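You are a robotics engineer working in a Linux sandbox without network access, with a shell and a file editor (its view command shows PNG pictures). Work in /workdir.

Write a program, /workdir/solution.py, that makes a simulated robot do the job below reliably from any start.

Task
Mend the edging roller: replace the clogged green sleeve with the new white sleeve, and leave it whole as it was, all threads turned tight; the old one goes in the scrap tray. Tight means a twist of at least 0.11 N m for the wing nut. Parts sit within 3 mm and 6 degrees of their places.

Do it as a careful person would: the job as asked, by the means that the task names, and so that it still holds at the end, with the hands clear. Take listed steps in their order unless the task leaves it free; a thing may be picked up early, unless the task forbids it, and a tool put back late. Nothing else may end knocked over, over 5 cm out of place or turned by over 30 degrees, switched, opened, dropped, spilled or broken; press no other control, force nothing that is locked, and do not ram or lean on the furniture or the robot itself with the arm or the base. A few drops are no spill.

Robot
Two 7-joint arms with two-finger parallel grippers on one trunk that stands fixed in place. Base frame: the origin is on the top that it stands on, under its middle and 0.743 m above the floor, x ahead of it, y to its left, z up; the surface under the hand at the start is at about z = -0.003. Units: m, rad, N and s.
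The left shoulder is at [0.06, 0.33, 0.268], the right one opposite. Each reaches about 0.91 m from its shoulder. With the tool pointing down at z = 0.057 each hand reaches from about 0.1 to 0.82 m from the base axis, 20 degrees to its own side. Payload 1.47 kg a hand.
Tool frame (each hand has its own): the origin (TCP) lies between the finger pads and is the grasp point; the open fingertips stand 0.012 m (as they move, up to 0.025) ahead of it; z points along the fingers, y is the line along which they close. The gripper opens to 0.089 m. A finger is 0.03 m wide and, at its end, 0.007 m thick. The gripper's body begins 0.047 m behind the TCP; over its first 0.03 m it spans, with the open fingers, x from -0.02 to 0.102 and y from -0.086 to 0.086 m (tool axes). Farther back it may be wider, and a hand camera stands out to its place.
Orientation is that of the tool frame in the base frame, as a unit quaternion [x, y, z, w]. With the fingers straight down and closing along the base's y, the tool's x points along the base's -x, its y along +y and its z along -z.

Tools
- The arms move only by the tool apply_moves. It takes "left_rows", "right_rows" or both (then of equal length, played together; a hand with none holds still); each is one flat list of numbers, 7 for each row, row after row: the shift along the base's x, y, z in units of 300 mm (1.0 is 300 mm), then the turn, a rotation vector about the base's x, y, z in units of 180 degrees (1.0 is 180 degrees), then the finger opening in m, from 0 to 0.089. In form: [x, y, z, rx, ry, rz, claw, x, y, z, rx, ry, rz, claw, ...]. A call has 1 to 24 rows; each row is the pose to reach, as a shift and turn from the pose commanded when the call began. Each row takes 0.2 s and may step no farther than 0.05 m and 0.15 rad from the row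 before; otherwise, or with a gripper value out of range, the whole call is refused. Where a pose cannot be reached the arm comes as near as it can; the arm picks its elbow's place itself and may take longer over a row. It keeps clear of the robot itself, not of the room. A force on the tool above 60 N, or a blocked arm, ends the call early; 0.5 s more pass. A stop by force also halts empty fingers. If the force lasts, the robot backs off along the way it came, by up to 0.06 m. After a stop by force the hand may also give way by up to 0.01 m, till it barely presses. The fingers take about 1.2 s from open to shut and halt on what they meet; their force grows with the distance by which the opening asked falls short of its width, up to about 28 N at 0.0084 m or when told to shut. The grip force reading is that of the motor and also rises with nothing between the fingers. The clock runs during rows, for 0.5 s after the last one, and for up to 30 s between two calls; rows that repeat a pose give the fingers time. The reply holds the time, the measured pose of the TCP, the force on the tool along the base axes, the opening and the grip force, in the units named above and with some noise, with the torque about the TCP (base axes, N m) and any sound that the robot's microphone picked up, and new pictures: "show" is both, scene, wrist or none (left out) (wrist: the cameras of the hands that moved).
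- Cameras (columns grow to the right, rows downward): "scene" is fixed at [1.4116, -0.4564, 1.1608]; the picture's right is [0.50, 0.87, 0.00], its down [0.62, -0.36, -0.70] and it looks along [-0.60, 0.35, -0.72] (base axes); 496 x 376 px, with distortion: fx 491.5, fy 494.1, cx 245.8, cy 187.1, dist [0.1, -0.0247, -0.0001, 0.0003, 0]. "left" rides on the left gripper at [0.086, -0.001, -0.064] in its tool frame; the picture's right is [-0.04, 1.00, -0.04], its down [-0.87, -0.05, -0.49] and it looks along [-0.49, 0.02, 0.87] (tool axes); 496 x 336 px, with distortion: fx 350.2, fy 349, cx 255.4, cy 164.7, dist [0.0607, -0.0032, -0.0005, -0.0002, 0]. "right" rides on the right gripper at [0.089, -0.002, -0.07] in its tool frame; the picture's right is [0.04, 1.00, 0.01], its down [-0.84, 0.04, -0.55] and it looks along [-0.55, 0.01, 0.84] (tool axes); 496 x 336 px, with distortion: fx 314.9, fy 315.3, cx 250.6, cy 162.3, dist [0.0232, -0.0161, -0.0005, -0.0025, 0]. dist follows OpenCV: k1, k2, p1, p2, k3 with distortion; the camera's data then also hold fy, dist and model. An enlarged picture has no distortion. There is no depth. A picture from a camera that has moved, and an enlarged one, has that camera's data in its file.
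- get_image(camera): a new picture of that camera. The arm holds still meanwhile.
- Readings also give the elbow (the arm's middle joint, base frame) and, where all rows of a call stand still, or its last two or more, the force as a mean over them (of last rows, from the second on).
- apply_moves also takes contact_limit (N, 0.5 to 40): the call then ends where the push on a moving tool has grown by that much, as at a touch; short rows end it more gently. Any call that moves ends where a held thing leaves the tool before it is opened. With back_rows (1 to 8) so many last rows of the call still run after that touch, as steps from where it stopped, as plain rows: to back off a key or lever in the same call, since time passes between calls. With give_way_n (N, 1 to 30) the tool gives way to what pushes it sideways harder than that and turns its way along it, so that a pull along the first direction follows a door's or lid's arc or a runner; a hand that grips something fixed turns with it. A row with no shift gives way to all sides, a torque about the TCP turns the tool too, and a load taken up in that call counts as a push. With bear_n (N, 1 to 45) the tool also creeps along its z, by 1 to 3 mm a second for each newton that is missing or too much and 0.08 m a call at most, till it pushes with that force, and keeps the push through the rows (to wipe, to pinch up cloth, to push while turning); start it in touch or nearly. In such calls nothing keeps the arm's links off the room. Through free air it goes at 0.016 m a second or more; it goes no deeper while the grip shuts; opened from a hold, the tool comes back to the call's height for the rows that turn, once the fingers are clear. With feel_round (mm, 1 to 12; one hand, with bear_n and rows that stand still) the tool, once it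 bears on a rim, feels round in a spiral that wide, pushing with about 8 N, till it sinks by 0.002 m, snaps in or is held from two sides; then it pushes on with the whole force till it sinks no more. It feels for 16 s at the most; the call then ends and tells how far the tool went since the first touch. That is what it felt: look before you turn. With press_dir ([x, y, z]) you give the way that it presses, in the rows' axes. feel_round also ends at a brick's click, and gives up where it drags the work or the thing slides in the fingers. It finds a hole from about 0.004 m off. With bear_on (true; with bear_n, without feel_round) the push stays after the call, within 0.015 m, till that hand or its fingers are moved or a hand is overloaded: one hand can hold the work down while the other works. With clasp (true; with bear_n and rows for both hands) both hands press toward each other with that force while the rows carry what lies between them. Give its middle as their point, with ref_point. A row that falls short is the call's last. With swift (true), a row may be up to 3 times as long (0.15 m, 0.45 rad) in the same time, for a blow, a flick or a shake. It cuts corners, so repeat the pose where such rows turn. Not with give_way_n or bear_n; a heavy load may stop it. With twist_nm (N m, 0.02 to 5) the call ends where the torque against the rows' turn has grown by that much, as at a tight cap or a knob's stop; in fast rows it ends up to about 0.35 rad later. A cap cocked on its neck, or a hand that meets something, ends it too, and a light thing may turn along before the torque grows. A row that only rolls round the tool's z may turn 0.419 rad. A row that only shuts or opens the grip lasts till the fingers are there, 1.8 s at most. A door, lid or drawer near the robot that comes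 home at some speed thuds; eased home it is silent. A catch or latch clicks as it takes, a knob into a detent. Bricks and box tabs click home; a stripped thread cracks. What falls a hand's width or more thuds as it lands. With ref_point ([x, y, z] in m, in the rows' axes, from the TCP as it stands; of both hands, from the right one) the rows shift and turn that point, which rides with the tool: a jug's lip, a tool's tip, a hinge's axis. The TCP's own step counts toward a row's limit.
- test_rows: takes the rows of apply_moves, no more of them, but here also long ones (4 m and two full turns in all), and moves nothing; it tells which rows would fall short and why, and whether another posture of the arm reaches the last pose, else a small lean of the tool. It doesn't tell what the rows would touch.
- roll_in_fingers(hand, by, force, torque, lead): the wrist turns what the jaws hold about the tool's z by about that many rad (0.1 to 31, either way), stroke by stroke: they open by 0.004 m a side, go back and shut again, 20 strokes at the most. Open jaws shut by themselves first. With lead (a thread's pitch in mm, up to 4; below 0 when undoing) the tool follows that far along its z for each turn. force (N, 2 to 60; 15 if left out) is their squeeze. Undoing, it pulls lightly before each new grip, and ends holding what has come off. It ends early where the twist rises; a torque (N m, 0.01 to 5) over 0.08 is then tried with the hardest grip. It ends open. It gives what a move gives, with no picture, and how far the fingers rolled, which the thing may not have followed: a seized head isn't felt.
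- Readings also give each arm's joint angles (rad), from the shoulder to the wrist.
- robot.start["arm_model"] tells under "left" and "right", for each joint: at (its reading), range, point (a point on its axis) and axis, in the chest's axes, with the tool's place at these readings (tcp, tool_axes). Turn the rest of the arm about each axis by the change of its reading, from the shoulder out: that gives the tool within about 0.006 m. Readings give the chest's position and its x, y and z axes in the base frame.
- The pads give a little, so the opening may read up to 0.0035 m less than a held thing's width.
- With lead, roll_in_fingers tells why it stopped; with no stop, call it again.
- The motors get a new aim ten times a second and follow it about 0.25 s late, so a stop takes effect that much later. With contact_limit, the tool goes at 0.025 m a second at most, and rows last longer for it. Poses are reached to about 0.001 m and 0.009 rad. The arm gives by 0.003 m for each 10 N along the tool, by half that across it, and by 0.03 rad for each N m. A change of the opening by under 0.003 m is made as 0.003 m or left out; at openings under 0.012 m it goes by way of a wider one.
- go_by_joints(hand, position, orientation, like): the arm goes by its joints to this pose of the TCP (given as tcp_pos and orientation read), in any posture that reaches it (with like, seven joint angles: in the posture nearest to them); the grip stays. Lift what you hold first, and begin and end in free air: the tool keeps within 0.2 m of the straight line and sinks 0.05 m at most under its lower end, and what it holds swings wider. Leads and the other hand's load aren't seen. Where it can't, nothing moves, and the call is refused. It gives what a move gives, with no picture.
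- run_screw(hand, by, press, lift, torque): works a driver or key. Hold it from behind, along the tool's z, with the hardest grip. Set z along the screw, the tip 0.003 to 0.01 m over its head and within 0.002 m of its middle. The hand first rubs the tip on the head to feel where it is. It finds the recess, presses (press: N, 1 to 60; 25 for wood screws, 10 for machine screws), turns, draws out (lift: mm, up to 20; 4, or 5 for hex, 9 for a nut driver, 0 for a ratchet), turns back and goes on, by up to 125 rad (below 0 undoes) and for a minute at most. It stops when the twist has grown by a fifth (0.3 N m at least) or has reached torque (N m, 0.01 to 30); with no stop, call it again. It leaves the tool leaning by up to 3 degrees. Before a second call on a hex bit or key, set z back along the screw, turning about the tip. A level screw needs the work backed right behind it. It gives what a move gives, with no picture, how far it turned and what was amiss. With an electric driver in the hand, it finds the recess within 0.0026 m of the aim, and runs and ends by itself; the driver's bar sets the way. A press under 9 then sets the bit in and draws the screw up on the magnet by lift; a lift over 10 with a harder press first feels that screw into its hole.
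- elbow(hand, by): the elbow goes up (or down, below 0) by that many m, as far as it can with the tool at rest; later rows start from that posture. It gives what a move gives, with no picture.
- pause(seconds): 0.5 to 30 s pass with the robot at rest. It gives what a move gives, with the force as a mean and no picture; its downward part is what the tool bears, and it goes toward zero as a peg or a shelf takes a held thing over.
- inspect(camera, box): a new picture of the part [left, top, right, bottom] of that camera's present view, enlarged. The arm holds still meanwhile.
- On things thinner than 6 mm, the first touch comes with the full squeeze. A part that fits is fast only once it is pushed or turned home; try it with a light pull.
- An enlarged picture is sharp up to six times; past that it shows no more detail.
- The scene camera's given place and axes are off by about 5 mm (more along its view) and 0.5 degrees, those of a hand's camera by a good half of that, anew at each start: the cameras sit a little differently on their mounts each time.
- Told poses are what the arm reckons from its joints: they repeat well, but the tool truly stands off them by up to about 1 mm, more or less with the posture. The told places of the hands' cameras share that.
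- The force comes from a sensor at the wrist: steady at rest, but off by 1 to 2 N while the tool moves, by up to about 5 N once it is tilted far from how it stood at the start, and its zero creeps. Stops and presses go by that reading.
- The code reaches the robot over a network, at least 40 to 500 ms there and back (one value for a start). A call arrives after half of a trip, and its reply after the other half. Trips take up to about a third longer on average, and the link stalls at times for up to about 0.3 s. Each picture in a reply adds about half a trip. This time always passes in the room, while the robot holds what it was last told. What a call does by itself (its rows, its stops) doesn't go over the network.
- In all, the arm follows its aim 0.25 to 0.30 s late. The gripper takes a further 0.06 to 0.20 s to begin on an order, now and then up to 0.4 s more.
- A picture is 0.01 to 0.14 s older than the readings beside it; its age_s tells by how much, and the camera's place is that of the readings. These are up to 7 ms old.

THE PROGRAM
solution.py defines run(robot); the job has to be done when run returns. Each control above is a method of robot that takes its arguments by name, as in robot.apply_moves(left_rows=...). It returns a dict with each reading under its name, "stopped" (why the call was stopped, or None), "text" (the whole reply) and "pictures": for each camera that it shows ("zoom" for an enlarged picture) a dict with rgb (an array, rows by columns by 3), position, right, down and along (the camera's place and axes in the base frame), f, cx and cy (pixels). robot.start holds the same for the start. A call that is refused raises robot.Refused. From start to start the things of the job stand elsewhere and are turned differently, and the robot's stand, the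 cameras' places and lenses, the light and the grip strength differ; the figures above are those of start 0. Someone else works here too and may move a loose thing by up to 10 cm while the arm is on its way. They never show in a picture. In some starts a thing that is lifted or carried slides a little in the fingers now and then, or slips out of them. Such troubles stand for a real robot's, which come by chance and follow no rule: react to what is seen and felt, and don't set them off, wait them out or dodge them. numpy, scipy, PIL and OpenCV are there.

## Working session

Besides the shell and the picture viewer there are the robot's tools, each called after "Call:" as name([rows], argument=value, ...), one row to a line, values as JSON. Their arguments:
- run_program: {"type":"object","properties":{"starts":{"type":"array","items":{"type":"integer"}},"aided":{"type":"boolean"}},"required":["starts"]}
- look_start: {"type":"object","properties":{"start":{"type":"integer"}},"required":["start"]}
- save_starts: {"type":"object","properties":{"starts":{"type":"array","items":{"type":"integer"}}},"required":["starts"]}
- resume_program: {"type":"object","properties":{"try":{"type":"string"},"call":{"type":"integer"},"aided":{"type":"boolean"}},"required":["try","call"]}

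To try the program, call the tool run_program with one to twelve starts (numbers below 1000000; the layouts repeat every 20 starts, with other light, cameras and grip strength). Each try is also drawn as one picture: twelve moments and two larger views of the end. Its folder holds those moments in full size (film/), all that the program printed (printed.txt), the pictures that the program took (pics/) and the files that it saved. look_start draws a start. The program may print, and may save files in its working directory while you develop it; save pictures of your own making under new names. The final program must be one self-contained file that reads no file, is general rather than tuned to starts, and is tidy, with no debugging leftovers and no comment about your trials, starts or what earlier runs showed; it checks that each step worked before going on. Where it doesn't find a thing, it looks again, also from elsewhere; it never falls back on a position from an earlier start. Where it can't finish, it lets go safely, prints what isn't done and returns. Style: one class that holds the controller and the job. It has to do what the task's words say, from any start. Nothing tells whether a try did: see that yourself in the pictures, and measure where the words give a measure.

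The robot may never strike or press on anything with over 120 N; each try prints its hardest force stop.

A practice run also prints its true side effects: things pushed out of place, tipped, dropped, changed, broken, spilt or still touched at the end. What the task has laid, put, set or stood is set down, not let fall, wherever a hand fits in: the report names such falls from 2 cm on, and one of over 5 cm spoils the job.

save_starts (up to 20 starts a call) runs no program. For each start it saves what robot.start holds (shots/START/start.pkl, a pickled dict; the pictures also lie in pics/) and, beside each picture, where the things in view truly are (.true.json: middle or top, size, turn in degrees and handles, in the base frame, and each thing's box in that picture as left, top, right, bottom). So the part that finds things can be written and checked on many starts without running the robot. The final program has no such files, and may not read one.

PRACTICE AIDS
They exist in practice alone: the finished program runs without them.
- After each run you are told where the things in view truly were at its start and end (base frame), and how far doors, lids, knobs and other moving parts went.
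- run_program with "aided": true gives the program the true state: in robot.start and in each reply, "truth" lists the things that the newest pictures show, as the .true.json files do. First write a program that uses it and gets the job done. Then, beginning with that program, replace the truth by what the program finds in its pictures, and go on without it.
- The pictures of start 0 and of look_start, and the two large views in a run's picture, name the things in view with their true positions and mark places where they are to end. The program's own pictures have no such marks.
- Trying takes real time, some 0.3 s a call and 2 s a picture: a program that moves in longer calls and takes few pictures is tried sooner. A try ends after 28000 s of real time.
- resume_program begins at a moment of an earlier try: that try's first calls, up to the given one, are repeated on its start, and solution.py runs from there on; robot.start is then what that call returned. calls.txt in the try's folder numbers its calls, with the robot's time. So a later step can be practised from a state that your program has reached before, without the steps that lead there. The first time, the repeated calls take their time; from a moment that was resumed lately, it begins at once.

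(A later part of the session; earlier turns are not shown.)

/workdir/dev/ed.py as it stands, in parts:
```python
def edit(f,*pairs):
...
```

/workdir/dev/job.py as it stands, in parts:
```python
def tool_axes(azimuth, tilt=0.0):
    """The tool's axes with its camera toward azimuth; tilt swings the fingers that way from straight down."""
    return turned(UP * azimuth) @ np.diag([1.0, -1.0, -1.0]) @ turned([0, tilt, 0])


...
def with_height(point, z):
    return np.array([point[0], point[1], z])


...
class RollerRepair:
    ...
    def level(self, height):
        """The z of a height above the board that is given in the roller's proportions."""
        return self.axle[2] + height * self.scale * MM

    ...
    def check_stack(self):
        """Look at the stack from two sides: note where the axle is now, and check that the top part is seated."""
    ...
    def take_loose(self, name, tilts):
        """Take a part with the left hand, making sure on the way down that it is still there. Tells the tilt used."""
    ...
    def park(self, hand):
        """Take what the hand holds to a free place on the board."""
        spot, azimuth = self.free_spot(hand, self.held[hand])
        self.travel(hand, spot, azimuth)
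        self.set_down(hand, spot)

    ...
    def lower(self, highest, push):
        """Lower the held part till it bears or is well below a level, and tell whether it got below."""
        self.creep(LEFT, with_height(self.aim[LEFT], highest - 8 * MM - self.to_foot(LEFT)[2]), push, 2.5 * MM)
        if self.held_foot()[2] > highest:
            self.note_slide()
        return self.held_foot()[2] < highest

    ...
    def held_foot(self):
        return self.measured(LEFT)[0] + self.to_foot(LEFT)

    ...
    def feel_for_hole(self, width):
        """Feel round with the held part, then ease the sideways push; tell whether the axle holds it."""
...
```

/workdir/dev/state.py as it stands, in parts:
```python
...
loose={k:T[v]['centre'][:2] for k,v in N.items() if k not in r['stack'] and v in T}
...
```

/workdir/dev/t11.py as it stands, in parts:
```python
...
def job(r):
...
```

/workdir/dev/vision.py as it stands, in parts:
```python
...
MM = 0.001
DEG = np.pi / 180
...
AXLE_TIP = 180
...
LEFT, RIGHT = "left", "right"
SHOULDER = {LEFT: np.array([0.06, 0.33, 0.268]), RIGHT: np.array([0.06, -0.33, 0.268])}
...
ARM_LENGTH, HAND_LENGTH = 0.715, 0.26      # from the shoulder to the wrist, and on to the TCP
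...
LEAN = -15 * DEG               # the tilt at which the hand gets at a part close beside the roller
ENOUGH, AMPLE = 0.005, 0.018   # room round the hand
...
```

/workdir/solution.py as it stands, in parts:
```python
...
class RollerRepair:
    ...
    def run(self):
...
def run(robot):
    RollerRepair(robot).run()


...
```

```bash
cd /workdir && sed -n 420,760p dev/job.py
```

```text
        self.align_with_wings(nut, 0.038)
        disc = self.touch_down(self.level(GUARD_DISC))
        self.move(LEFT, opening=WIDE_OPEN)
        others.append(self.look(LEFT, with_height(self.axle, disc), 0.065))
        self.lens_error[LEFT] = error
        self.search("new sleeve", self.axle - heading(self.handle) * 0.1)
        self.travel(LEFT, *self.free_spot(LEFT, "spacer"), 0.018)
        self.move(LEFT, to=with_height(self.aim[LEFT], self.level(0) + 0.07), step=0.025)
        self.axle[2] = self.touch_down(disc - GUARD_DISC * self.scale * MM)
        self.lens_error[LEFT] = self.fit_camera(around, others, [(disc - self.axle[2]) / (GUARD_DISC * MM)])
        self.loose["new sleeve"][2] = self.level(0)
        self.calibrated = True

    def check_stack(self):
        """Look at the stack from two sides: note where the axle is now, and check that the top part is seated."""
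        model = self.stack_model()
        views = self.circle_axle(2)
        places = [scan(view, model, self.axle, 0.02, UPRIGHT, self.scale)[1] for view in views]
        fit = refine(views, model, np.mean(places, 0), UPRIGHT, self.scale, freedom(np.eye(3) * 3 * MM))
        if fit["quality"] < 0.35 or abs(fit["origin"][2] - self.axle[2]) > 2 * MM:
            top = list(self.stack)[-1]
            if top in GRIP:
                self.mark_lost(top, self.axle)
            self.find_roller(model, [self.scale])
            raise RuntimeError(f"the {top} does not sit where it should")
        self.axle[:2] = fit["origin"][:2]
        return views

    def sight(self, name, guesses, reach=0.012, share=1.0, hand=LEFT):
        """Look for a part within reach of each guess (its middle and axes); the likeliest pose, or None.

        A share below 1 lets a less clear match pass.
        """
        model, half, middles = {name: 0}, self.length(name) / 2, np.array([middle for middle, _ in guesses])
        view = self.look(hand, (middles.min(0) + middles.max(0)) / 2,
                         1.5 * (reach + np.hypot(RADIUS[name] * MM, half)) + np.ptp(middles[:, 2]) / 2)
        scans = sorted(((*scan(view, model, middle - axes[:, 2] * half, reach, axes, self.scale), axes)
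                        for middle, axes in guesses), key=lambda found: found[0])
        best_by_lean = {round(axes[2, 2], 3): (origin, axes) for _, origin, axes in scans}
        fits = [refine([view], model, origin, axes, self.scale, freedom(LEVEL * 3 * MM, [UP * 0.1], 0.002))
                for origin, axes in best_by_lean.values()]
        scores = [match(view, model, fit["origin"], fit["axes"], fit["scale"], np.zeros((1, 3)), 0.7)[0]
                  for fit in fits]
        fit, score = max(zip(fits, scores), key=lambda found: found[0]["quality"] * found[1])
        return dict(fit, view=view, score=score) if score > share * LEAST_SCORE[name] else None

    def sight_resting(self, name, spot, reach=0.012, share=1.0, hand=LEFT):
        """Look for a part that stands or lies within reach of a spot; its pose, or None."""
        guesses = [guess for lean, height in RESTS[name].items()
                   for guess in attitudes(name, spot + UP * height * self.scale * MM, lean)]
        return self.sight(name, guesses, reach, share, hand)

    def examine(self, name, pose):
        """Look at a likely part from two sides, which also tells its height; its pose, or None."""
        poses = []
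        for side in (-1, 1):
            middle = self.middle(name, pose)
            self.travel(LEFT, middle, self.neutral(LEFT, middle) + side * np.pi / 2, WIDE_OPEN)
            view = self.look(LEFT, middle, 0.05 + self.length(name))
            shifts = grid([8 * unit(pose["view"]["eye"] - middle), *LEVEL], [4 * MM] * 3, 0.4 * MM)
            middle += shifts[match(view, {name: 0}, pose["origin"], pose["axes"], self.scale, shifts).argmax()]
            pose = self.sight(name, attitudes(name, middle, lean_of(pose)), share=0.8)
            if not pose:
                return None
            poses.append(pose)
        views = [seen["view"] for seen in poses]
        middle = crossing([view["eye"] for view in views], [self.middle(name, seen) for seen in poses])
        fit = refine(views, {name: 0}, pose["origin"] + middle - self.middle(name, pose), pose["axes"], self.scale,
                     freedom(np.eye(3) * 3 * MM, [UP * 0.1]))
        return fit if np.mean([seen["score"] for seen in poses]) > LEAST_SCORE[name] else None

    def note_resting(self, name, pose):
        """Note where a part rests; a height near that of the board or the table is taken for just that."""
        spot = self.middle(name, pose) - UP * RESTS[name][lean_of(pose)] * self.scale * MM
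        sink = min(spot[2] - self.level(0), spot[2] - self.level(0) + BOARD_THICKNESS, key=abs)
        error = UP * (sink if abs(sink) < 3 * MM else 0)
        self.loose[name] = spot - error
        return dict(pose, origin=pose["origin"] - error)

    def search(self, name, last):
        """Search round a place for a loose part from one side after another, first near it and then farther."""
        last = with_height(last, self.level(0))
        vantage = with_height(np.clip(last[:2], [0.25, -0.05], [0.5, 0.3]), self.level(AXLE_TIP) + 0.16)
        for reach, turn in product((0.08, 0.24), (-135, -45, 45, 135)):
            azimuth = self.neutral(LEFT, vantage) + turn * DEG
            for spot in sorted(last + grid(LEVEL, [reach] * 2, 0.08), key=lambda near: np.linalg.norm(near - last)):
                ahead, aside = (vantage - spot)[:2] @ turned(UP * azimuth)[:2, :2]
                if abs(aside) > ahead + 0.13 or ahead < -0.05 or spot[0] < 0.06:
                    continue
                if np.linalg.norm(self.aim[LEFT][:4] - np.r_[vantage, azimuth]) > 0.01:
                    self.travel(LEFT, vantage, azimuth, WIDE_OPEN)
                pose = self.sight_resting(name, spot, 0.04, 0.7)
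                pose = pose and self.sight(name, attitudes(name, self.middle(name, pose), lean_of(pose)), share=0.8)
                pose = pose and not self.is_other_sleeve(name, pose) and self.examine(name, pose)
                if pose and not self.is_other_sleeve(name, pose):
                    return self.note_resting(name, pose)
        raise RuntimeError(f"the {name} is nowhere to be seen")

    def is_other_sleeve(self, name, pose):
        """The two sleeves have the same shape, and are told apart by where each is known to be."""
        places = [spot for other, spot in self.loose.items() if other != name and PROFILE[other] is SLEEVE]
        places += [self.axle, self.tray] if self.scrapped else [self.axle]
        distances = np.linalg.norm((places - self.middle(name, pose))[:, :2], axis=1)
        return PROFILE[name] is SLEEVE and distances.min() < 0.045

    def find(self, name):
        """The pose of a loose part, which is looked for first where it stood last; a fallen one is stood up."""
        for _ in range(4):
            last = self.loose[name]
            self.travel(LEFT, last, self.neutral(LEFT, last) - np.pi / 2, WIDE_OPEN)
            pose = self.sight_resting(name, last)
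            if not pose or lean_of(pose):
                pose = self.search(name, last)
            if not lean_of(pose):
                return self.note_resting(name, pose)
            self.stand_up(name, pose)
        raise RuntimeError(f"the {name} does not stay upright")

    def find_lost(self):
        """Look for the lost part in the tray, on the axle, and round the place where it was lost."""
        name = self.lost
        if name == "old sleeve" and self.tray is not None and self.sleeve_in_tray():
            self.scrapped = True
            del self.loose[name]
        elif self.find_on_axle(name):
            del self.loose[name]
        else:
            self.search(name, self.loose[name])
        self.lost = None

    def find_on_axle(self, name):
        """Tell whether a part is at the top of the stack, and if so note its height. A sleeve may sit askew."""
        self.travel(LEFT, self.axle, opening=WIDE_OPEN)
        highest, leans = (SEAT[name] + 16, [0, 4]) if PROFILE[name] is SLEEVE else (AXLE_TIP, [0])
        guesses = [guess for foot, lean in product(range(SEAT[name], highest, 3), leans)
                   for guess in attitudes(name, self.on_axle(foot) + UP * self.length(name) / 2, lean)]
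        pose = self.sight(name, guesses, 0.016, 0.8)
        pose = pose and self.examine(name, pose)
        lift = (pose["origin"][2] - self.level(SEAT[name])) / (self.scale * MM) if pose else -np.inf
        if lift > -3:
            self.stack[name] = SEAT[name] + (lift if lift > 1.5 else 0)
        return name in self.stack

    # Handling loose parts

    def pick_up(self, name):
        """Take a loose part from straight above; where there is no room for that, first move it into the open."""
        if self.take_loose(name, [0.0, LEAN]):
            self.park(LEFT)
            self.take_loose(name, [0.0])

    def take_loose(self, name, tilts):
        """Take a part with the left hand, making sure on the way down that it is still there. Tells the tilt used."""
        pose = self.find(name)
        azimuth, tilt, opening = self.best_grasp(name, pose, tilts)
        offset = self.grasp_offset(name, azimuth, tilt)
        self.travel(LEFT, pose["origin"] + offset, azimuth, opening)
        self.plan(LEFT, tilt=tilt)
        self.move(LEFT, to=pose["origin"] + offset + UP * 0.05, step=0.025)
        pose = self.still_there(name, pose, 0.012, 4 * MM)
        if name == "nut" and not tilt:
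            azimuth = nearest(bearing_of(pose["axes"][:, 0]), azimuth, np.pi)
        self.move(LEFT, to=pose["origin"] + offset + UP * 0.03, azimuth=azimuth)
        require(not self.creep(LEFT, pose["origin"] + offset), f"the fingers met something on the way to the {name}")
        self.still_there(name, pose, 0.04, 2 * MM)
        self.take(LEFT, name, pose["origin"])
        return tilt

    def grasp_offset(self, name, azimuth, tilt):
        """The way from a part's foot to the TCP; a tilted hand has its fingers' lower corners at the usual height."""
        height = GRIP[name][0] * self.scale * MM + 0.015 * abs(np.tan(tilt))
        return UP * height - tool_axes(azimuth, tilt)[:, 2] * fingertip(self.width(name))

    def best_grasp(self, name, pose, tilts):
        """The azimuth, tilt and opening that leave the left hand enough room, or else the most."""
        foot, grasps = pose["origin"], []
        for tilt in tilts:
            azimuths, opening = self.azimuths(LEFT, foot), self.width(name) + 0.024
            if name == "nut":
                skews, opening = ((0, -20, 20, -40, 40), 0.036) if tilt else ((0,), opening)
                azimuths = [azimuth for skew in skews
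                            for azimuth in self.azimuths_along(turned(UP * skew * DEG) @ pose["axes"][:, 0], foot)]
            for azimuth in azimuths:
                balls = hand_balls(foot + self.grasp_offset(name, azimuth, tilt), azimuth, tilt, opening)
                body, whole = self.clearance(balls[balls[:, 3] > 0.01], name), self.clearance(balls, name)
                grasps.append(((min(body, ENOUGH), not tilt, min(whole, AMPLE)), azimuth, tilt, opening))
        return max(grasps, key=lambda grasp: grasp[0])[1:]

    def still_there(self, name, pose, reach, tolerance):
        seen = self.sight(name, [(self.middle(name, pose), pose["axes"])], reach, 0.7)
        require(seen and np.linalg.norm(seen["origin"] - pose["origin"]) < tolerance, f"the {name} has been moved")
        return seen

    def park(self, hand):
        """Take what the hand holds to a free place on the board."""
        spot, azimuth = self.free_spot(hand, self.held[hand])
        self.travel(hand, spot, azimuth)
        self.set_down(hand, spot)

    def set_down(self, hand, spot):
        standing = spot - self.to_foot(hand)
        self.move(hand, to=standing + UP * 0.04, step=0.025)
        self.creep(hand, standing - UP * 0.012, 2.5, 2 * MM)
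        self.loose[self.held[hand]] = with_height(spot, self.level(0))
        self.release(hand)
        self.move(hand, by=UP * 0.04, step=0.02)

    def stand_up(self, name, pose):
        """Take a fallen part across its axis and tip the hand over till the part can be stood on the board."""
        lengthwise, middle = np.cross(pose["axes"][:, 0], UP), self.middle(name, pose)
        along, width = np.array(SIDE_GRIP[name]) * self.scale * MM
        azimuth = self.roomiest(middle + UP * 0.02, self.azimuths_along(lengthwise, middle), width + 0.016, name)[0]
        lengthwise, axis = (lengthwise, pose["axes"][:, 2]) if name == "nut" else [heading(azimuth)] * 2
        point = middle + axis * (along - self.length(name) / 2)
        self.travel(LEFT, point, azimuth, width + 0.016)
        self.pinch(name, point)
        tilt = 90 * DEG if PROFILE[name] is SLEEVE else LOW_TILT
        spot, azimuth = self.free_spot(LEFT, name, tilt)
        self.travel(LEFT, spot + UP * 0.3, azimuth + self.aim[LEFT][3] - bearing_of(lengthwise))
        if lean_of(pose) > 90:
            self.regrip_lying_nut(spot, azimuth)
        self.move(LEFT, to=spot + UP * 0.2, tilt=tilt)
        self.set_down(LEFT, spot + UP * along)

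    def pinch(self, name, point):
        """Grip a lying part at a point of its axis, as deep as can be; tilted fingers use their lower corners."""
        axes, closed = self.aim_axes[LEFT], fingertip(SIDE_GRIP[name][1] * self.scale * MM)
        grasp = point - axes @ [11.5 * MM if self.aim[LEFT][4] else 0.0, 0.0, closed] - UP * 0.012
        self.creep(LEFT, grasp + UP * 0.025)
        if self.creep(LEFT, grasp, 2.5, 1.7 * MM):
            require(self.aim[LEFT][2] < grasp[2] + 0.014, f"the fingers met something on the way to the {name}")
            self.move(LEFT, by=UP * (closed - fingertip(self.gap(LEFT)) + 0.3 * MM))
        self.take(LEFT, name, point, SIDE_GRIP)

    def regrip_lying_nut(self, spot, azimuth):
        """The nut leans farther than the hand can tip over, so lay it down and take it with the hand tipped back."""
        self.set_down(LEFT, spot + UP * 5 * MM)
        self.travel(LEFT, spot, azimuth)
        self.move(LEFT, to=spot + UP * 0.08, tilt=-26 * DEG, step=0.025)
        self.pinch("nut", spot + UP * 5 * MM)
        self.plan(LEFT, by=UP * 0.04, step=0.015)

    # Taking the roller apart

    def grip_nut(self):
        """Take the nut on the axle by its wings."""
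        nut = self.read_nut(self.check_stack())
        self.align_with_wings(nut, 0.02)
        require(not self.creep(LEFT, with_height(self.axle, nut["origin"][2] + self.grip_height("nut"))),
                "the fingers met something on the way to the nut")
        self.unloaded = self.reading
        self.close_on(LEFT, "nut")

    def regrip_nut(self, azimuth):
        """Let go of the wings, turn back to this azimuth and take them again."""
        self.plan(LEFT, opening=0.05 * self.scale)
        self.move(LEFT, azimuth=azimuth)
        self.unloaded = self.reading
        self.close_on(LEFT, "nut")

    def nut_load(self, sensor):
        """The upright part of the force or torque that the gripped nut puts on the left hand."""
        return self.reading[sensor][2] - self.unloaded[sensor][2]

    def plan_turn(self, azimuth, turn_step=0.4):
        """Plan a turn of the gripped nut that follows the thread."""
        turns = (azimuth - self.aim[LEFT][3]) / (2 * np.pi)
        self.plan(LEFT, by=UP * PITCH * turns, azimuth=azimuth, turn_step=turn_step)

    def nut_holds(self):
        """Pull lightly at the nut; if the thread holds it, go back."""
        for pulled in (2 * MM, 4 * MM):
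            self.move(LEFT, by=UP * 2 * MM)
            if self.nut_load("left_ft_force") < -1.3:
                self.plan(LEFT, by=-UP * pulled)
                return True
        return False

    def unscrew_nut(self):
        """Undo the nut in half turns till it comes free in the fingers."""
        middle = self.neutral(LEFT, self.axle)
        self.grip_nut()
        self.tight = False
        for _ in range(MOST_STROKES):
            self.plan_turn(middle + np.pi / 2)
            if not self.nut_holds():
                self.take(LEFT, "nut", self.aim[LEFT][:3] - UP * self.grip_height("nut"))
                return
            self.regrip_nut(middle - np.pi / 2)
        raise RuntimeError("the wing nut does not come off")

    def grip_on_axle(self, name):
        """Take hold of the top part; the plug is eased out while the right hand holds the sleeve."""
        if self.stack[name] == SEAT[name]:
            self.check_stack()
        self.travel(LEFT, self.axle, opening=self.width(name) + (14 + 2 * BORE[name]) * MM)
        if name == "plug":
            self.steady_sleeve()
        foot = self.on_axle(self.stack[name])
        require(not self.creep(LEFT, foot + UP * self.grip_height(name)), f"the fingers met something above the {name}")
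        self.take(LEFT, name, foot)
        if name == "plug":
            self.move(LEFT, by=UP * 0.016, step=MM)

    def lift_clear(self, hand):
        """Raise the held part above the axle's tip, and tell whether it came freely."""
        rise = self.level(AXLE_TIP) + MOST_SLIDE[hand] - (self.aim[hand][:3] + self.to_foot(hand))[2]
        return rise < MM or not self.creep(hand, self.aim[hand][:3] + UP * rise, 15.0)

    def take_off(self, name):
        """Take the top part off the axle and park it, clear of the other loose parts as they stand now."""
        for other in list(self.loose):
            self.find(other)
        if name == "nut":
            self.unscrew_nut()
        else:
            self.grip_on_axle(name)
        require(self.lift_clear(LEFT), f"the {name} sticks on the axle")
        self.withdraw(RIGHT)
        self.park(LEFT)

    def steady_sleeve(self):
        """Hold the sleeve from the side with the right hand, whose camera hangs below the left hand."""
        middle = self.on_axle(112)
        azimuth = self.roomiest(middle, np.arange(-110, -69, 10) * DEG, 0.08, "axle", [-55 * DEG])[0]
        self.travel(LEFT, self.axle, azimuth + np.pi)
        self.plan(RIGHT, azimuth=azimuth, opening=0.078)
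        self.move(RIGHT, to=middle + heading(azimuth) * 0.088 + UP * 0.04, tilt=-55 * DEG)
        require(not self.creep(RIGHT, middle + heading(azimuth) * 8 * MM, 6.0), "the right hand met something")
        self.close_on(RIGHT, "old sleeve")

    def grip_old_sleeve(self):
        """Take the old sleeve with the right hand, tilted outward so that it reaches as far as the tray."""
        if "old sleeve" in self.stack:
            self.check_stack()
            foot = self.on_axle(self.stack["old sleeve"])
        else:
            foot = self.find("old sleeve")["origin"]
        self.rest(LEFT)
        azimuth = self.neutral(RIGHT, foot)
        grasp = foot + UP * 94 * self.scale * MM - heading(azimuth) * 0.011
```

```bash
cd /workdir && sed -n 760,1010p dev/job.py
```

```text
        grasp = foot + UP * 94 * self.scale * MM - heading(azimuth) * 0.011
        behind = grasp - heading(azimuth) * 0.05
        self.swing(RIGHT, with_height(behind, REST[RIGHT][2]), azimuth, 0.0)
        self.plan(RIGHT, to=behind + UP * 0.09, azimuth=azimuth, tilt=reaching_tilt(self.likely_tray()), opening=0.08)
        self.move(RIGHT, to=behind + UP * 0.035, step=0.02)
        require(not self.creep(RIGHT, grasp, 6.0), "the right hand met something")
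        self.take(RIGHT, "old sleeve", foot)

    def likely_tray(self):
        """Where the tray was seen last; before that, beyond the roller's handle."""
        return self.axle + heading(self.handle) * 0.33 if self.tray is None else self.tray

    def face_tray(self, place):
        """Bring the tilted right hand to where its camera looks ahead at this place."""
        azimuth = self.neutral(RIGHT, place)
        self.move(RIGHT, to=with_height(place - heading(azimuth) * 0.22, self.level(AXLE_TIP) + 0.14),
                  azimuth=azimuth, tilt=45 * DEG)

    def locate_tray(self):
        """Find the tray, looking first at its likely place and then round that."""
        last = self.likely_tray()
        for place in sorted(last + grid(LEVEL, [0.1, 0.2], 0.1), key=lambda place: np.linalg.norm(place - last)):
            if np.linalg.norm((place - SHOULDER[RIGHT])[:2]) < 0.93:
                self.face_tray(place)
                score, found = find_tray(self.look(RIGHT, place, 0.4), place, self.handle, 0.08)
                if score > 0.72:
                    self.tray = found
                    return
        raise RuntimeError("the scrap tray is nowhere to be seen")

    def stand_in_tray(self):
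        """Stand the old sleeve in the tray. An early touch is trusted only once the tray is seen to have stayed put."""
        before = self.tray
        self.locate_tray()
        stayed = before is not None and np.linalg.norm(self.tray - before) < 0.01
        azimuth, tilt = self.neutral(RIGHT, self.tray), reaching_tilt(self.tray)
        spot = self.tray - heading(self.handle + 1.2) * 0.015 + UP * 4 * MM
        standing = spot - tool_axes(azimuth, tilt) @ self.hold[RIGHT]
        self.plan(RIGHT, to=standing + UP * 0.135 - heading(azimuth) * 0.03, azimuth=azimuth, tilt=tilt)
        self.move(RIGHT, to=standing + UP * 0.055, step=0.02)
        self.creep(RIGHT, standing - UP * 0.012, 4.0, 3 * MM)
        require(stayed or self.aim[RIGHT][2] < standing[2] + 0.02, "the old sleeve met the tray's rim")
        self.mark_lost("old sleeve", spot)
        self.release(RIGHT)
        self.move(RIGHT, by=UP * 0.03 - self.aim_axes[RIGHT][:, 2] * 0.07, step=0.02)

    def sleeve_in_tray(self):
        """Whether the right hand's camera sees the old sleeve in the tray, from one side or another."""
        for aside in (0.0, -0.06, 0.06):
            self.face_tray(self.tray + heading(self.handle + np.pi / 2) * aside)
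            seen = self.sight_resting("old sleeve", self.tray + UP * 4 * MM, 0.04, 0.9, RIGHT)
            if seen:
                break
        self.withdraw(RIGHT)
        return seen

    def scrap_sleeve(self):
        """Lift the old sleeve off the axle, stand it in the tray and see that it is there."""
        if not self.held[RIGHT]:
            self.grip_old_sleeve()
        require(self.lift_clear(RIGHT), "the old sleeve sticks on the axle")
        self.stand_in_tray()
        self.find_lost()

    # Putting it together

    def put_on(self, name):
        """Check the stack so far, then fetch the next part and set it on the axle."""
        self.check_stack()
        require(self.start_nut() if name == "nut" else self.slip_on(name), f"the {name} does not go onto the axle")
        self.stack[name] = SEAT[name] + (SLACK[name] if name == "plug" else 0)
        self.plan(LEFT, to=with_height(self.aim[LEFT], self.measured(LEFT)[0][2] + 0.5 * MM))
        self.release(LEFT)
        self.move(LEFT, by=UP * 0.025, step=0.015)

    def bring(self, name, azimuth=None):
        """Fetch a part and hold it just above the axle."""
        self.pick_up(name)
        self.travel(LEFT, self.axle, azimuth)
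        self.move(LEFT, to=self.on_axle(AXLE_TIP) + UP * 0.015 - self.to_foot(LEFT), step=0.02)

    def lower(self, highest, push):
        """Lower the held part till it bears or is well below a level, and tell whether it got below."""
        self.creep(LEFT, with_height(self.aim[LEFT], highest - 8 * MM - self.to_foot(LEFT)[2]), push, 2.5 * MM)
        if self.held_foot()[2] > highest:
            self.note_slide()
        return self.held_foot()[2] < highest

    def slip_on(self, name):
        """Lower a part over the axle, feeling round wherever a push gains nothing; tell whether it is seated."""
        self.bring(name)
        highest, stalled = self.level(SEAT[name] + SLACK[name]), False
        for push in (4.0, *[10.0] * 7):
            before = self.held_foot()[2]
            if stalled:
                self.feel_for_hole(3 if before > self.level(AXLE_TIP - 6) else 1)
            else:
                self.lower(highest, push)
            if self.held_foot()[2] < highest:
                return True
            stalled = not stalled and self.held_foot()[2] > before - 2 * MM
        return False

    def start_nut(self):
        """Set the nut on the end of the thread, and tell whether it went over the axle's tip."""
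        self.travel(LEFT, self.axle, opening=0.0)
        tip = self.touch_down(self.level(AXLE_TIP))
        self.bring("nut", self.neutral(LEFT, self.axle) + 80 * DEG)
        return self.lower(tip - 2 * MM, 4.0) or self.lower(tip - 2 * MM, 10.0) or self.feel_for_hole(3)

    def held_foot(self):
        return self.measured(LEFT)[0] + self.to_foot(LEFT)

    def note_slide(self):
        """See how far the part in the left hand has slid down between the fingers."""
        name, foot, axes = self.held[LEFT], self.held_foot(), turned(UP * self.aim[LEFT][3])
        view = self.look(LEFT, foot + UP * self.length(name) * 0.7, 2.5 * max(RADIUS[name], 20) * MM)
        shifts = grid([UP, axes[:, 1]], [8 * MM, MM], 0.2 * MM) - UP * 6 * MM
        scores = match(view, {name: 0}, foot, axes, self.scale, shifts, 1.0)
        if scores.max() > 0.8 * LEAST_SCORE[name]:
            self.hold[LEFT][2] -= shifts[scores.argmax(), 2]

    def feel_for_hole(self, width):
        """Feel round with the held part, then ease the sideways push; tell whether the axle holds it."""
        self.plan(LEFT)
        self.plan(LEFT)
        stopped = self.move(LEFT, {"bear_n": 8, "feel_round": width})
        found = stopped and "two sides" in self.reading["text"]
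        if not stopped:
            self.creep(LEFT, self.aim[LEFT][:3] - UP * 0.01, 2.0, 2 * MM)    # a stop by touch ends the push
        self.adopt_measured_pose(LEFT, 0.0)
        self.move(LEFT, by=with_height(self.force(LEFT), 0) * 0.2 * MM)
        return found

    def press_plug(self):
        """Push the plug home with the fingertips, on both sides of the axle."""
        home = self.level(SEAT["guard"])
        self.travel(LEFT, self.axle, opening=0.018)
        for push in (20.0, 36.0):
            self.creep(LEFT, with_height(self.axle, home + 0.02), 4.0)
            self.creep(LEFT, with_height(self.axle, home + 0.01), push, 1.3 * MM)
            self.move(LEFT, by=UP * 0.015)
            if self.touch_down(home) < home + 1.5 * MM:
                self.stack["plug"] = SEAT["plug"]
                return
        raise RuntimeError("the plug does not go home")

    def tighten_nut(self):
        """Turn the nut down in half turns; wherever it bears, go on slowly."""
        middle = self.neutral(LEFT, self.axle)
        self.grip_nut()
        for _ in range(MOST_STROKES):
            self.plan_turn(middle - np.pi / 2, 0.14)
            if self.move(LEFT, {"twist_nm": SNUG}) or self.nut_load("left_wrist_torque") > SNUG:
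                self.tight = self.nip_up()
            if self.tight:
                self.release(LEFT)
                self.move(LEFT, by=UP * 0.025, step=0.015)
                return
            if self.aim[LEFT][3] < middle - 60 * DEG:
                self.regrip_nut(self.aim[LEFT][3] + np.pi)
        raise RuntimeError("the wing nut does not come tight")

    def nip_up(self):
        """Turn the nut in small steps for as long as it bears, and tell whether it came tight."""
        twists = [SNUG]
        while max(twists[-8:]) >= SNUG and twists[-1] < TIGHT and len(twists) < 70:
            self.move(LEFT, azimuth=self.aim[LEFT][3] - 0.012)
            twists.append(self.nut_load("left_wrist_torque"))
        return twists[-1] >= TIGHT

    def check_nut(self):
        """See that the tight nut sits on the spacer; if it has jammed higher up, take it off again."""
        self.finished = self.read_nut(self.check_stack())["origin"][2] < self.level(SEAT["nut"]) + 2.5 * MM
        if not self.finished:
            self.take_off("nut")
            raise RuntimeError("the wing nut came tight above the spacer")

    # The job

    def free_left_hand(self):
        """Set down what the left hand carries; a part that sticks on the axle is left there."""
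        self.rows = []
        name = self.held[LEFT]
        if name and not self.lift_clear(LEFT):
            self.mark_lost(name, self.axle)
            self.release(LEFT)
        if not self.held[RIGHT]:
            self.withdraw(RIGHT)
        if self.held[LEFT]:
            self.park(LEFT)
        self.withdraw(LEFT)

    def clear_hands(self):
        """Set down what the hands hold and take them away, as far as that can be done."""
        with suppress(RuntimeError, self.robot.Refused):
            self.free_left_hand()
        with suppress(RuntimeError, self.robot.Refused):
            if self.held[RIGHT] and self.lift_clear(RIGHT):
                self.park(RIGHT)
            self.withdraw(RIGHT)

    def next_step(self):
        """Do what the state of the work calls for."""
        if not self.calibrated:
            self.measure_roller()
        top, foot = list(self.stack.items())[-1]
        if self.lost:
            self.find_lost()
        elif not self.scrapped and top in ("hub", "old sleeve"):
            self.scrap_sleeve()
        elif not self.scrapped or foot > SEAT[top] + SLACK[top]:
            self.take_off(top)
        elif top == "plug" and foot > SEAT[top]:
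            self.press_plug()
        elif top != "nut":
            self.put_on(MENDED[len(self.stack)])
        elif not self.tight:
            self.tighten_nut()
        else:
            self.check_nut()

    def undone(self):
        fitted = self.stack if self.scrapped else MENDED[:2]
        return ", ".join([*([] if self.scrapped else ["scrap the old sleeve"]),
                          *(f"fit the {name}" for name in MENDED if name not in fitted), "tighten and check the nut"])

    def run(self):
        troubles = []
        while not self.finished:
            try:
                if troubles:
                    self.free_left_hand()
                while not self.finished:
                    self.next_step()
            except (RuntimeError, self.robot.Refused) as trouble:
                troubles.append(str(trouble))
                if len(troubles) >= MOST_TROUBLES or troubles.count(str(trouble)) >= MOST_REPEATS:
                    break
        self.clear_hands()
        if not self.finished:
            print(f"Stopped, as {troubles[-1]}. Not done: {self.undone()}.")


def run(robot):
    RollerRepair(robot).run()
```

```bash
cd /workdir && sed -n 1,110p dev/vision.py; cat rs.sh inj.sh mk.sh; cat dev/ed.py
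```

```text
"""Replace the clogged sleeve of an edging roller.

The left hand, fingers down, takes the parts off the upright axle, parks them on the board and
puts them back. The right hand holds the old sleeve while the plug is drawn, and scraps it.
Parts are found by matching their outlines with the edges in the hand cameras' pictures.
"""
from contextlib import suppress
from itertools import cycle, islice, product

import cv2
import numpy as np
from scipy.ndimage import map_coordinates
from scipy.optimize import least_squares
from scipy.spatial.transform import Rotation

MM = 0.001
DEG = np.pi / 180
UP = np.array([0.0, 0.0, 1.0])
UPRIGHT = np.eye(3)
LEVEL = np.eye(3)[:2]

# Proportions of the parts in mm, as (height, outer radius) from the foot up, and their bores.
# The roller's actual size is measured and scales them all.
SLEEVE = [(0, 22), (4, 27.2), (96, 27.2), (100, 22)]
PROFILE = {
    "axle": [(34, 3), (178.5, 3), (180, 2)],
    "hub": [(0, 23), (4, 23), (4, 17.5), (14.8, 17.5), (18, 14.5)],
    "old sleeve": SLEEVE,
    "new sleeve": SLEEVE,
    "plug": [(0, 14.5), (3, 17.5), (14, 17.5), (14, 23), (22, 23), (23, 22)],
    "guard": [(0, 29), (3, 29), (3, 11.9), (12, 11)],
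    "spacer": [(0, 8.8), (8.4, 8.8), (9, 8.4)],
    "nut": [(0, 7.3), (11.4, 6)],
}
BORE = {"axle": 0, "hub": 3.3, "old sleeve": 17.8, "new sleeve": 17.8, "plug": 3.1, "guard": 3.4,
        "spacer": 3.3, "nut": 3.2}
WING = np.array([(6.4, 3.2), (11.5, 3.5), (18.3, 12.4), (17.5, 18.9), (14.9, 20.6), (9.2, 19), (5.6, 11.9)])
WING_THICKNESS = 3.2
TRAY_RIM = 0.032
BOARD_THICKNESS = 6 * MM
# Height of each part's foot above the board in the finished roller.
SEAT = {"axle": 0, "hub": 34, "old sleeve": 38, "new sleeve": 38, "plug": 124, "guard": 147,
        "spacer": 159, "nut": 169}
MENDED = ["axle", "hub", "new sleeve", "plug", "guard", "spacer", "nut"]
AXLE_TIP = 180
GUARD_DISC = 150
SCALES = np.arange(0.88, 1.13, 0.04)
RADIUS = {"old sleeve": 28, "new sleeve": 28, "plug": 23, "guard": 29, "spacer": 9, "nut": 19}
# The least score of an outline in a close view that counts as seeing the part.
LEAST_SCORE = {"old sleeve": 0.34, "new sleeve": 0.34, "plug": 0.38, "guard": 0.38, "spacer": 0.39, "nut": 0.23}
# The ways in which a part can rest: how far its axis leans (degrees), and the height of its middle.
RESTS = {"old sleeve": {0: 50, 90: 27}, "new sleeve": {0: 50, 90: 27}, "plug": {0: 11.5}, "guard": {0: 6},
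         "spacer": {0: 4.5, 90: 8.8}, "nut": {0: 5.7, 90: 7, 120: 8, 180: 14.9}}
# Where a part is gripped from above: the fingertips' height over its foot, and its width there.
GRIP = {"old sleeve": (81, 53), "new sleeve": (81, 53), "plug": (14.4, 45), "guard": (4.1, 22.6),
        "spacer": (1.2, 18), "nut": (13.1, 3.1)}
# Where a part is gripped when it lies on its side: the place along its axis, and its width there.
SIDE_GRIP = {"old sleeve": (75, 53), "new sleeve": (75, 53), "spacer": (17, 18), "nut": (12.4, 36)}
# How far above its seat a part may stop when it is lowered lightly over the axle.
SLACK = {"hub": 0, "new sleeve": 3, "plug": 15, "guard": 3, "spacer": 3, "nut": 11}
# Upright cylinders round the stack, the frame, the vice, their base and the leaflet: place along
# and across the handle, radius and top.
FRAME = [(0, 0, 30, 190), (42, 0, 6, 95), (80, 0, 10, 100), (120, 0, 15, 110), (200, 0, 70, 120),
         *((u, v, 36, 19) for u in (-25, 20, 65, 110) for v in (-28, 28)), (220, 300, 120, 280)]
PITCH = 1.2 * MM
SNUG, TIGHT = 0.055, 0.24      # N m: the nut begins to bear; it is tight, with a margin over what is asked
MOST_STROKES = 24
MOST_TROUBLES, MOST_REPEATS = 14, 4

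LEFT, RIGHT = "left", "right"
SHOULDER = {LEFT: np.array([0.06, 0.33, 0.268]), RIGHT: np.array([0.06, -0.33, 0.268])}
REST = {LEFT: np.array([0.35, 0.27, 0.35]), RIGHT: np.array([0.34, -0.52, 0.35])}
VANTAGES = np.array([[0.32, 0.04, 0.41], [0.32, 0.16, 0.41], [0.36, -0.08, 0.41], [0.22, 0.04, 0.41]])
ARM_LENGTH, HAND_LENGTH = 0.715, 0.26      # from the shoulder to the wrist, and on to the TCP
WIDE_OPEN = 0.089
MOST_SLIDE = {LEFT: 0.02, RIGHT: 0.035}    # how far a part can slide down in each hand's grip and still be held
BACKLASH = 0.6 * MM
ROLL_RANGE = 145 * DEG
LOW_TILT = 64 * DEG            # the most tilt at which the hand clears the board
LEAN = -15 * DEG               # the tilt at which the hand gets at a part close beside the roller
ENOUGH, AMPLE = 0.005, 0.018   # room round the hand


def unit(v):
    return v / np.maximum(np.linalg.norm(v, axis=-1, keepdims=True), 1e-12)


def turned(rotation_vector):
    return Rotation.from_rotvec(rotation_vector).as_matrix()


def heading(angle):
    """Level unit vectors at these angles from the x axis."""
    return np.stack([np.cos(angle), np.sin(angle), np.zeros_like(angle, dtype=float)], -1)


def make_view(picture, error=np.zeros(6)):
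    """A picture as a pinhole view, corrected for the camera's error (shift and turn in its own axes)."""
    focal = np.array([picture["f"], picture.get("fy", picture["f"])])
    centre = np.array([picture["cx"], picture["cy"]])
    rgb = picture["rgb"]
    if picture.get("dist") is not None:
        matrix = np.array([[focal[0], 0, centre[0]], [0, focal[1], centre[1]], [0, 0, 1]])
        rgb = cv2.undistort(rgb, matrix, np.array(picture["dist"], float))
    axes = np.column_stack([picture["right"], picture["down"], picture["along"]])
    view = {"rgb": rgb, "eye": np.array(picture["position"]), "axes": axes, "focal": focal, "centre": centre}
    smooth = cv2.GaussianBlur(np.log(rgb.astype(np.float32) + 25), (0, 0), 1.0)
    gx, gy = cv2.Sobel(smooth, -1, 1, 0), cv2.Sobel(smooth, -1, 0, 1)
    energy = (gx * gx + gy * gy).sum(2)
    view["edges"] = np.dstack([(gx * gx - gy * gy).sum(2), (2 * gx * gy).sum(2)])
cd /workdir; (cat dev/vision.py dev/job.py dev/tail.py; python3 dev/state.py $1 $2; cat $3) > solution.py; python3 -c "import solution"
cd /workdir; (cat dev/vision.py dev/job.py dev/tail.py; python3 dev/mkinj.py "$@") > solution.py; python3 -c "import solution"
cd /workdir; cat dev/vision.py dev/job.py dev/tail.py > solution.py; python3 -c "import solution"
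def edit(f,*pairs):
    s=open(f).read()
    for a,b in zip(pairs[::2],pairs[1::2]):
        if isinstance(a,tuple):
            i=s.index(a[0]); j=s.index(a[1],i+1); s=s[:i]+b+s[j:]
        else:
            assert s.count(a)==1,(s.count(a),a); s=s.replace(a,b)
    open(f,'w').write(s)
```

```bash
cd /workdir && cp dev/job.py dev/job_b30.py && cp dev/vision.py dev/vision_b30.py && python3 - <<'E'
import sys; sys.path.insert(0,'dev')
from ed import edit
edit('dev/vision.py',
"LEAN = -15 * DEG               # the tilt at which the hand gets at a part close beside the roller",
"LEANS = [-4 * DEG, -15 * DEG]  # tilts at which the hand gets at a part close beside the roller")
edit('dev/job.py',
'''        if self.take_loose(name, [0.0, LEAN]):
            self.park(LEFT)
''','''        if self.take_loose(name, [0.0, *LEANS]):
            self.park(LEFT)
            self.check_stack()
''',
'''                grasps.append(((min(body, ENOUGH), not tilt, min(whole, AMPLE)), azimuth, tilt, opening))
''','''                wrist = with_height(foot, self.level(AXLE_TIP) + 0.06) - tool_axes(azimuth, tilt)[:, 2] * HAND_LENGTH
                if not tilt or np.linalg.norm(wrist - SHOULDER[LEFT]) < ARM_LENGTH:
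                    grasps.append(((min(body, ENOUGH), not tilt, min(whole, AMPLE)), azimuth, tilt, opening))
''',
'''        """Set the nut on the end of the thread, and tell whether it went over the axle's tip."""''',
'''        """Set the nut on the end of the thread, and tell whether it went over the axle's tip and not past it."""''',
'''        return self.lower(tip - 2 * MM, 4.0) or self.lower(tip - 2 * MM, 10.0) or self.feel_for_hole(3)
''','''        sank = self.lower(tip - 2 * MM, 4.0) or self.lower(tip - 2 * MM, 10.0) or self.feel_for_hole(3)
        return sank and self.held_foot()[2] > tip - 8 * MM
''')
E
cat dev/state.py; cat dev/e9.py; grep -n "LEAN" dev/*.py | grep -v "_b30\|final_a" | head; ls runs 2>/dev/null | tail -3; ls -d */ ; cat lg.sh
```

```text
"""state.py RUN_START CALL -> prints python that restores the job's state from the last picture record before CALL"""
import sys,pickle,re,numpy as np
run='runs/'+sys.argv[1].replace('_','_start'); n=int(sys.argv[2])
r=[r for r in pickle.load(open(run+'/recs.pkl','rb')) if r['n']<=n][-1]
T=r['truth']; N={'nut':'wing nut','spacer':'brass spacer','guard':'yellow edge guard','plug':'black end plug','new sleeve':'new white sleeve','old sleeve':'clogged green sleeve'}
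loose={k:T[v]['centre'][:2] for k,v in N.items() if k not in r['stack'] and v in T}
yaw=(T.get('clamped roller frame') or T.get('repair board'))['yaw']
print(f'''
def _restore(job):
    job.axle=np.array({r['axle'].tolist()}); job.scale={float(r['scale'])}; job.handle={yaw}*DEG; job.calibrated=True
    job.lens_error[LEFT]=np.array({r['err']['left'].tolist()})
    job.stack={{k:SEAT[k] for k in {r['stack']}}}
    job.loose={{k:with_height(v,job.level(0)) for k,v in {loose}.items()}}
def _job(robot):
    robot.start["pictures"]={{h:robot.get_image(camera=h)["pictures"][h] for h in (LEFT,RIGHT)}}
    job=RollerRepair(robot); _restore(job); return job
def run(robot):
    job=_job(robot)
    try: _test(job)
    except Exception: print(traceback.format_exc()[-600:])
    pickle.dump(_S['recs'],open('recs.pkl','wb'))
''')
def _test(job):
    job.scrapped=True; job.tray=job.loose.pop('old sleeve'); job.loose={}
    job.aim[LEFT][5]=0; job.held[LEFT]='nut'; job.grip_width[LEFT]=0.0032; job.hold[LEFT]=np.array([0,0,0.0381])
    print(job.lower(0.1892,4.0))
    for h in (0.0381,0.036,0.0405): job.hold[LEFT][2]=h; job.note_slide()
    print(job.feel_for_hole(3)); job.lift_clear(LEFT); job.note_slide()
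dev/job.py:567:        if self.take_loose(name, [0.0, *LEANS]):
dev/vision.py:80:LEANS = [-4 * DEG, -15 * DEG]  # tilts at which the hand gets at a part close beside the roller
029_start200
029_start201
030_start189
__pycache__/
dev/
pics/
runs/
shots/
start0/
tmp/
#!/bin/bash
# lg.sh run_start from to
awk -v a=$2 -v b=$3 '/^ *#[0-9]+/{n=substr($1,2)+0} n>=a&&n<=b' runs/${1/_/_start}/log.txt | grep -v "^  #[0-9]* pic" | sed -E 's/ +/ /g; s/ yaw0 tilt0//; s/ s[01]\.[0-9]{3}//; s/ t-?0 / /; s/NOTE stops so far[^N]*N//; s/stopped in row [0-9]+ \([a-z]+ hand\)//; s/; the commanded.*//' | cut -c1-${4:-170}
```

```bash
cd /workdir && wc -l runs/030_start189/calls.txt && sed -n '388,396p;474,482p' runs/030_start189/calls.txt | cut -c1-140; cat > dev/e11.py <<'E'
def _test(job):
    job.scrapped=True; job.tray=job.loose.pop('old sleeve'); job.loose={'nut':job.loose['nut']}
    job.run()
E
./rs.sh 030_189 84 dev/e11.py; tail -22 solution.py | cut -c1-220
```

```text
531 runs/030_start189/calls.txt
388 797.8 s apply_moves
389 799.4 s apply_moves
390 799.7 s get_image
391 800.2 s get_image
392 804.6 s apply_moves
393 806.9 s apply_moves
394 809.4 s apply_moves
395 812.8 s apply_moves
396 814.3 s apply_moves
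474 970.0 s apply_moves
475 970.4 s inspect
476 970.8 s inspect
477 973.2 s apply_moves
478 973.5 s inspect
479 976.5 s apply_moves
480 976.8 s inspect
481 979.7 s apply_moves
482 981.3 s apply_moves
    t0=time.time(); c0=time.process_time(); _truth(robot.start); job=RollerRepair(robot)
    try: job.run()
    except Exception: print(traceback.format_exc().strip().split('\n')[-1]); _log(traceback.format_exc())
    pickle.dump(_S['recs'],open('recs.pkl','wb')); print('calls',_S['n'],'pics',len(_S['recs']),'real %.0f cpu %.0f'%(time.time()-t0,time.process_time()-c0))

def _restore(job):
    job.axle=np.array([0.5085781208440364, -0.03556879896100755, 0.003900568184753036]); job.scale=1.0267744178885807; job.handle=-5.0*DEG; job.calibrated=True
    job.lens_error[LEFT]=np.array([-0.0048168396768744765, 0.0007823417396547615, -0.0011153297299412235, -0.0021185540018744424, -0.0005544753364068562, 0.0007616945080433445])
    job.stack={k:SEAT[k] for k in ['axle', 'hub', 'new sleeve', 'plug', 'guard', 'spacer']}
    job.loose={k:with_height(v,job.level(0)) for k,v in {'nut': [0.54, -0.111], 'old sleeve': [0.829, -0.079]}.items()}
def _job(robot):
    robot.start["pictures"]={h:robot.get_image(camera=h)["pictures"][h] for h in (LEFT,RIGHT)}
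    job=RollerRepair(robot); _restore(job); return job
def run(robot):
    job=_job(robot)
    try: _test(job)
    except Exception: print(traceback.format_exc()[-600:])
    pickle.dump(_S['recs'],open('recs.pkl','wb'))

def _test(job):
    job.scrapped=True; job.tray=job.loose.pop('old sleeve'); job.loose={'nut':job.loose['nut']}
    job.run()
```

Call:
resume_program(try="030_start189", call=476, aided=true)

```text
start 189: the program ran to its end; ended at 1292 s after 131 calls; force stops 1, the hardest at 100 N; side effects: none; picture: runs/031_start189/film.png
truly, at the start (base frame, m): new white sleeve middle [0.441, 0.085, 0.055], turned -31.0 degrees; black end plug middle [0.508, -0.041, 0.143], turned -4.0 degrees; yellow edge guard middle [0.508, -0.041, 0.161], turned -4.0 degrees; brass spacer middle [0.508, -0.041, 0.171], turned -4.0 degrees; wing nut middle [0.508, -0.041, 0.188], turned -50.0 degrees; clogged green sleeve middle [0.508, -0.041, 0.094], turned -4.0 degrees; roller scrap top [0.842, -0.062, 0.008], turned -4.0 degrees
truly, at the end (base frame, m): new white sleeve middle [0.508, -0.041, 0.094], turned -30.0 degrees; yellow edge guard middle [0.508, -0.041, 0.16], turned -57.0 degrees; brass spacer middle [0.509, -0.041, 0.171], turned -47.0 degrees; wing nut middle [0.508, -0.041, 0.188], turned -34.0 degrees; clogged green sleeve middle [0.829, -0.079, 0.059], turned -17.0 degrees; roller scrap top [0.843, -0.062, 0.008], turned -4.0 degrees
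```

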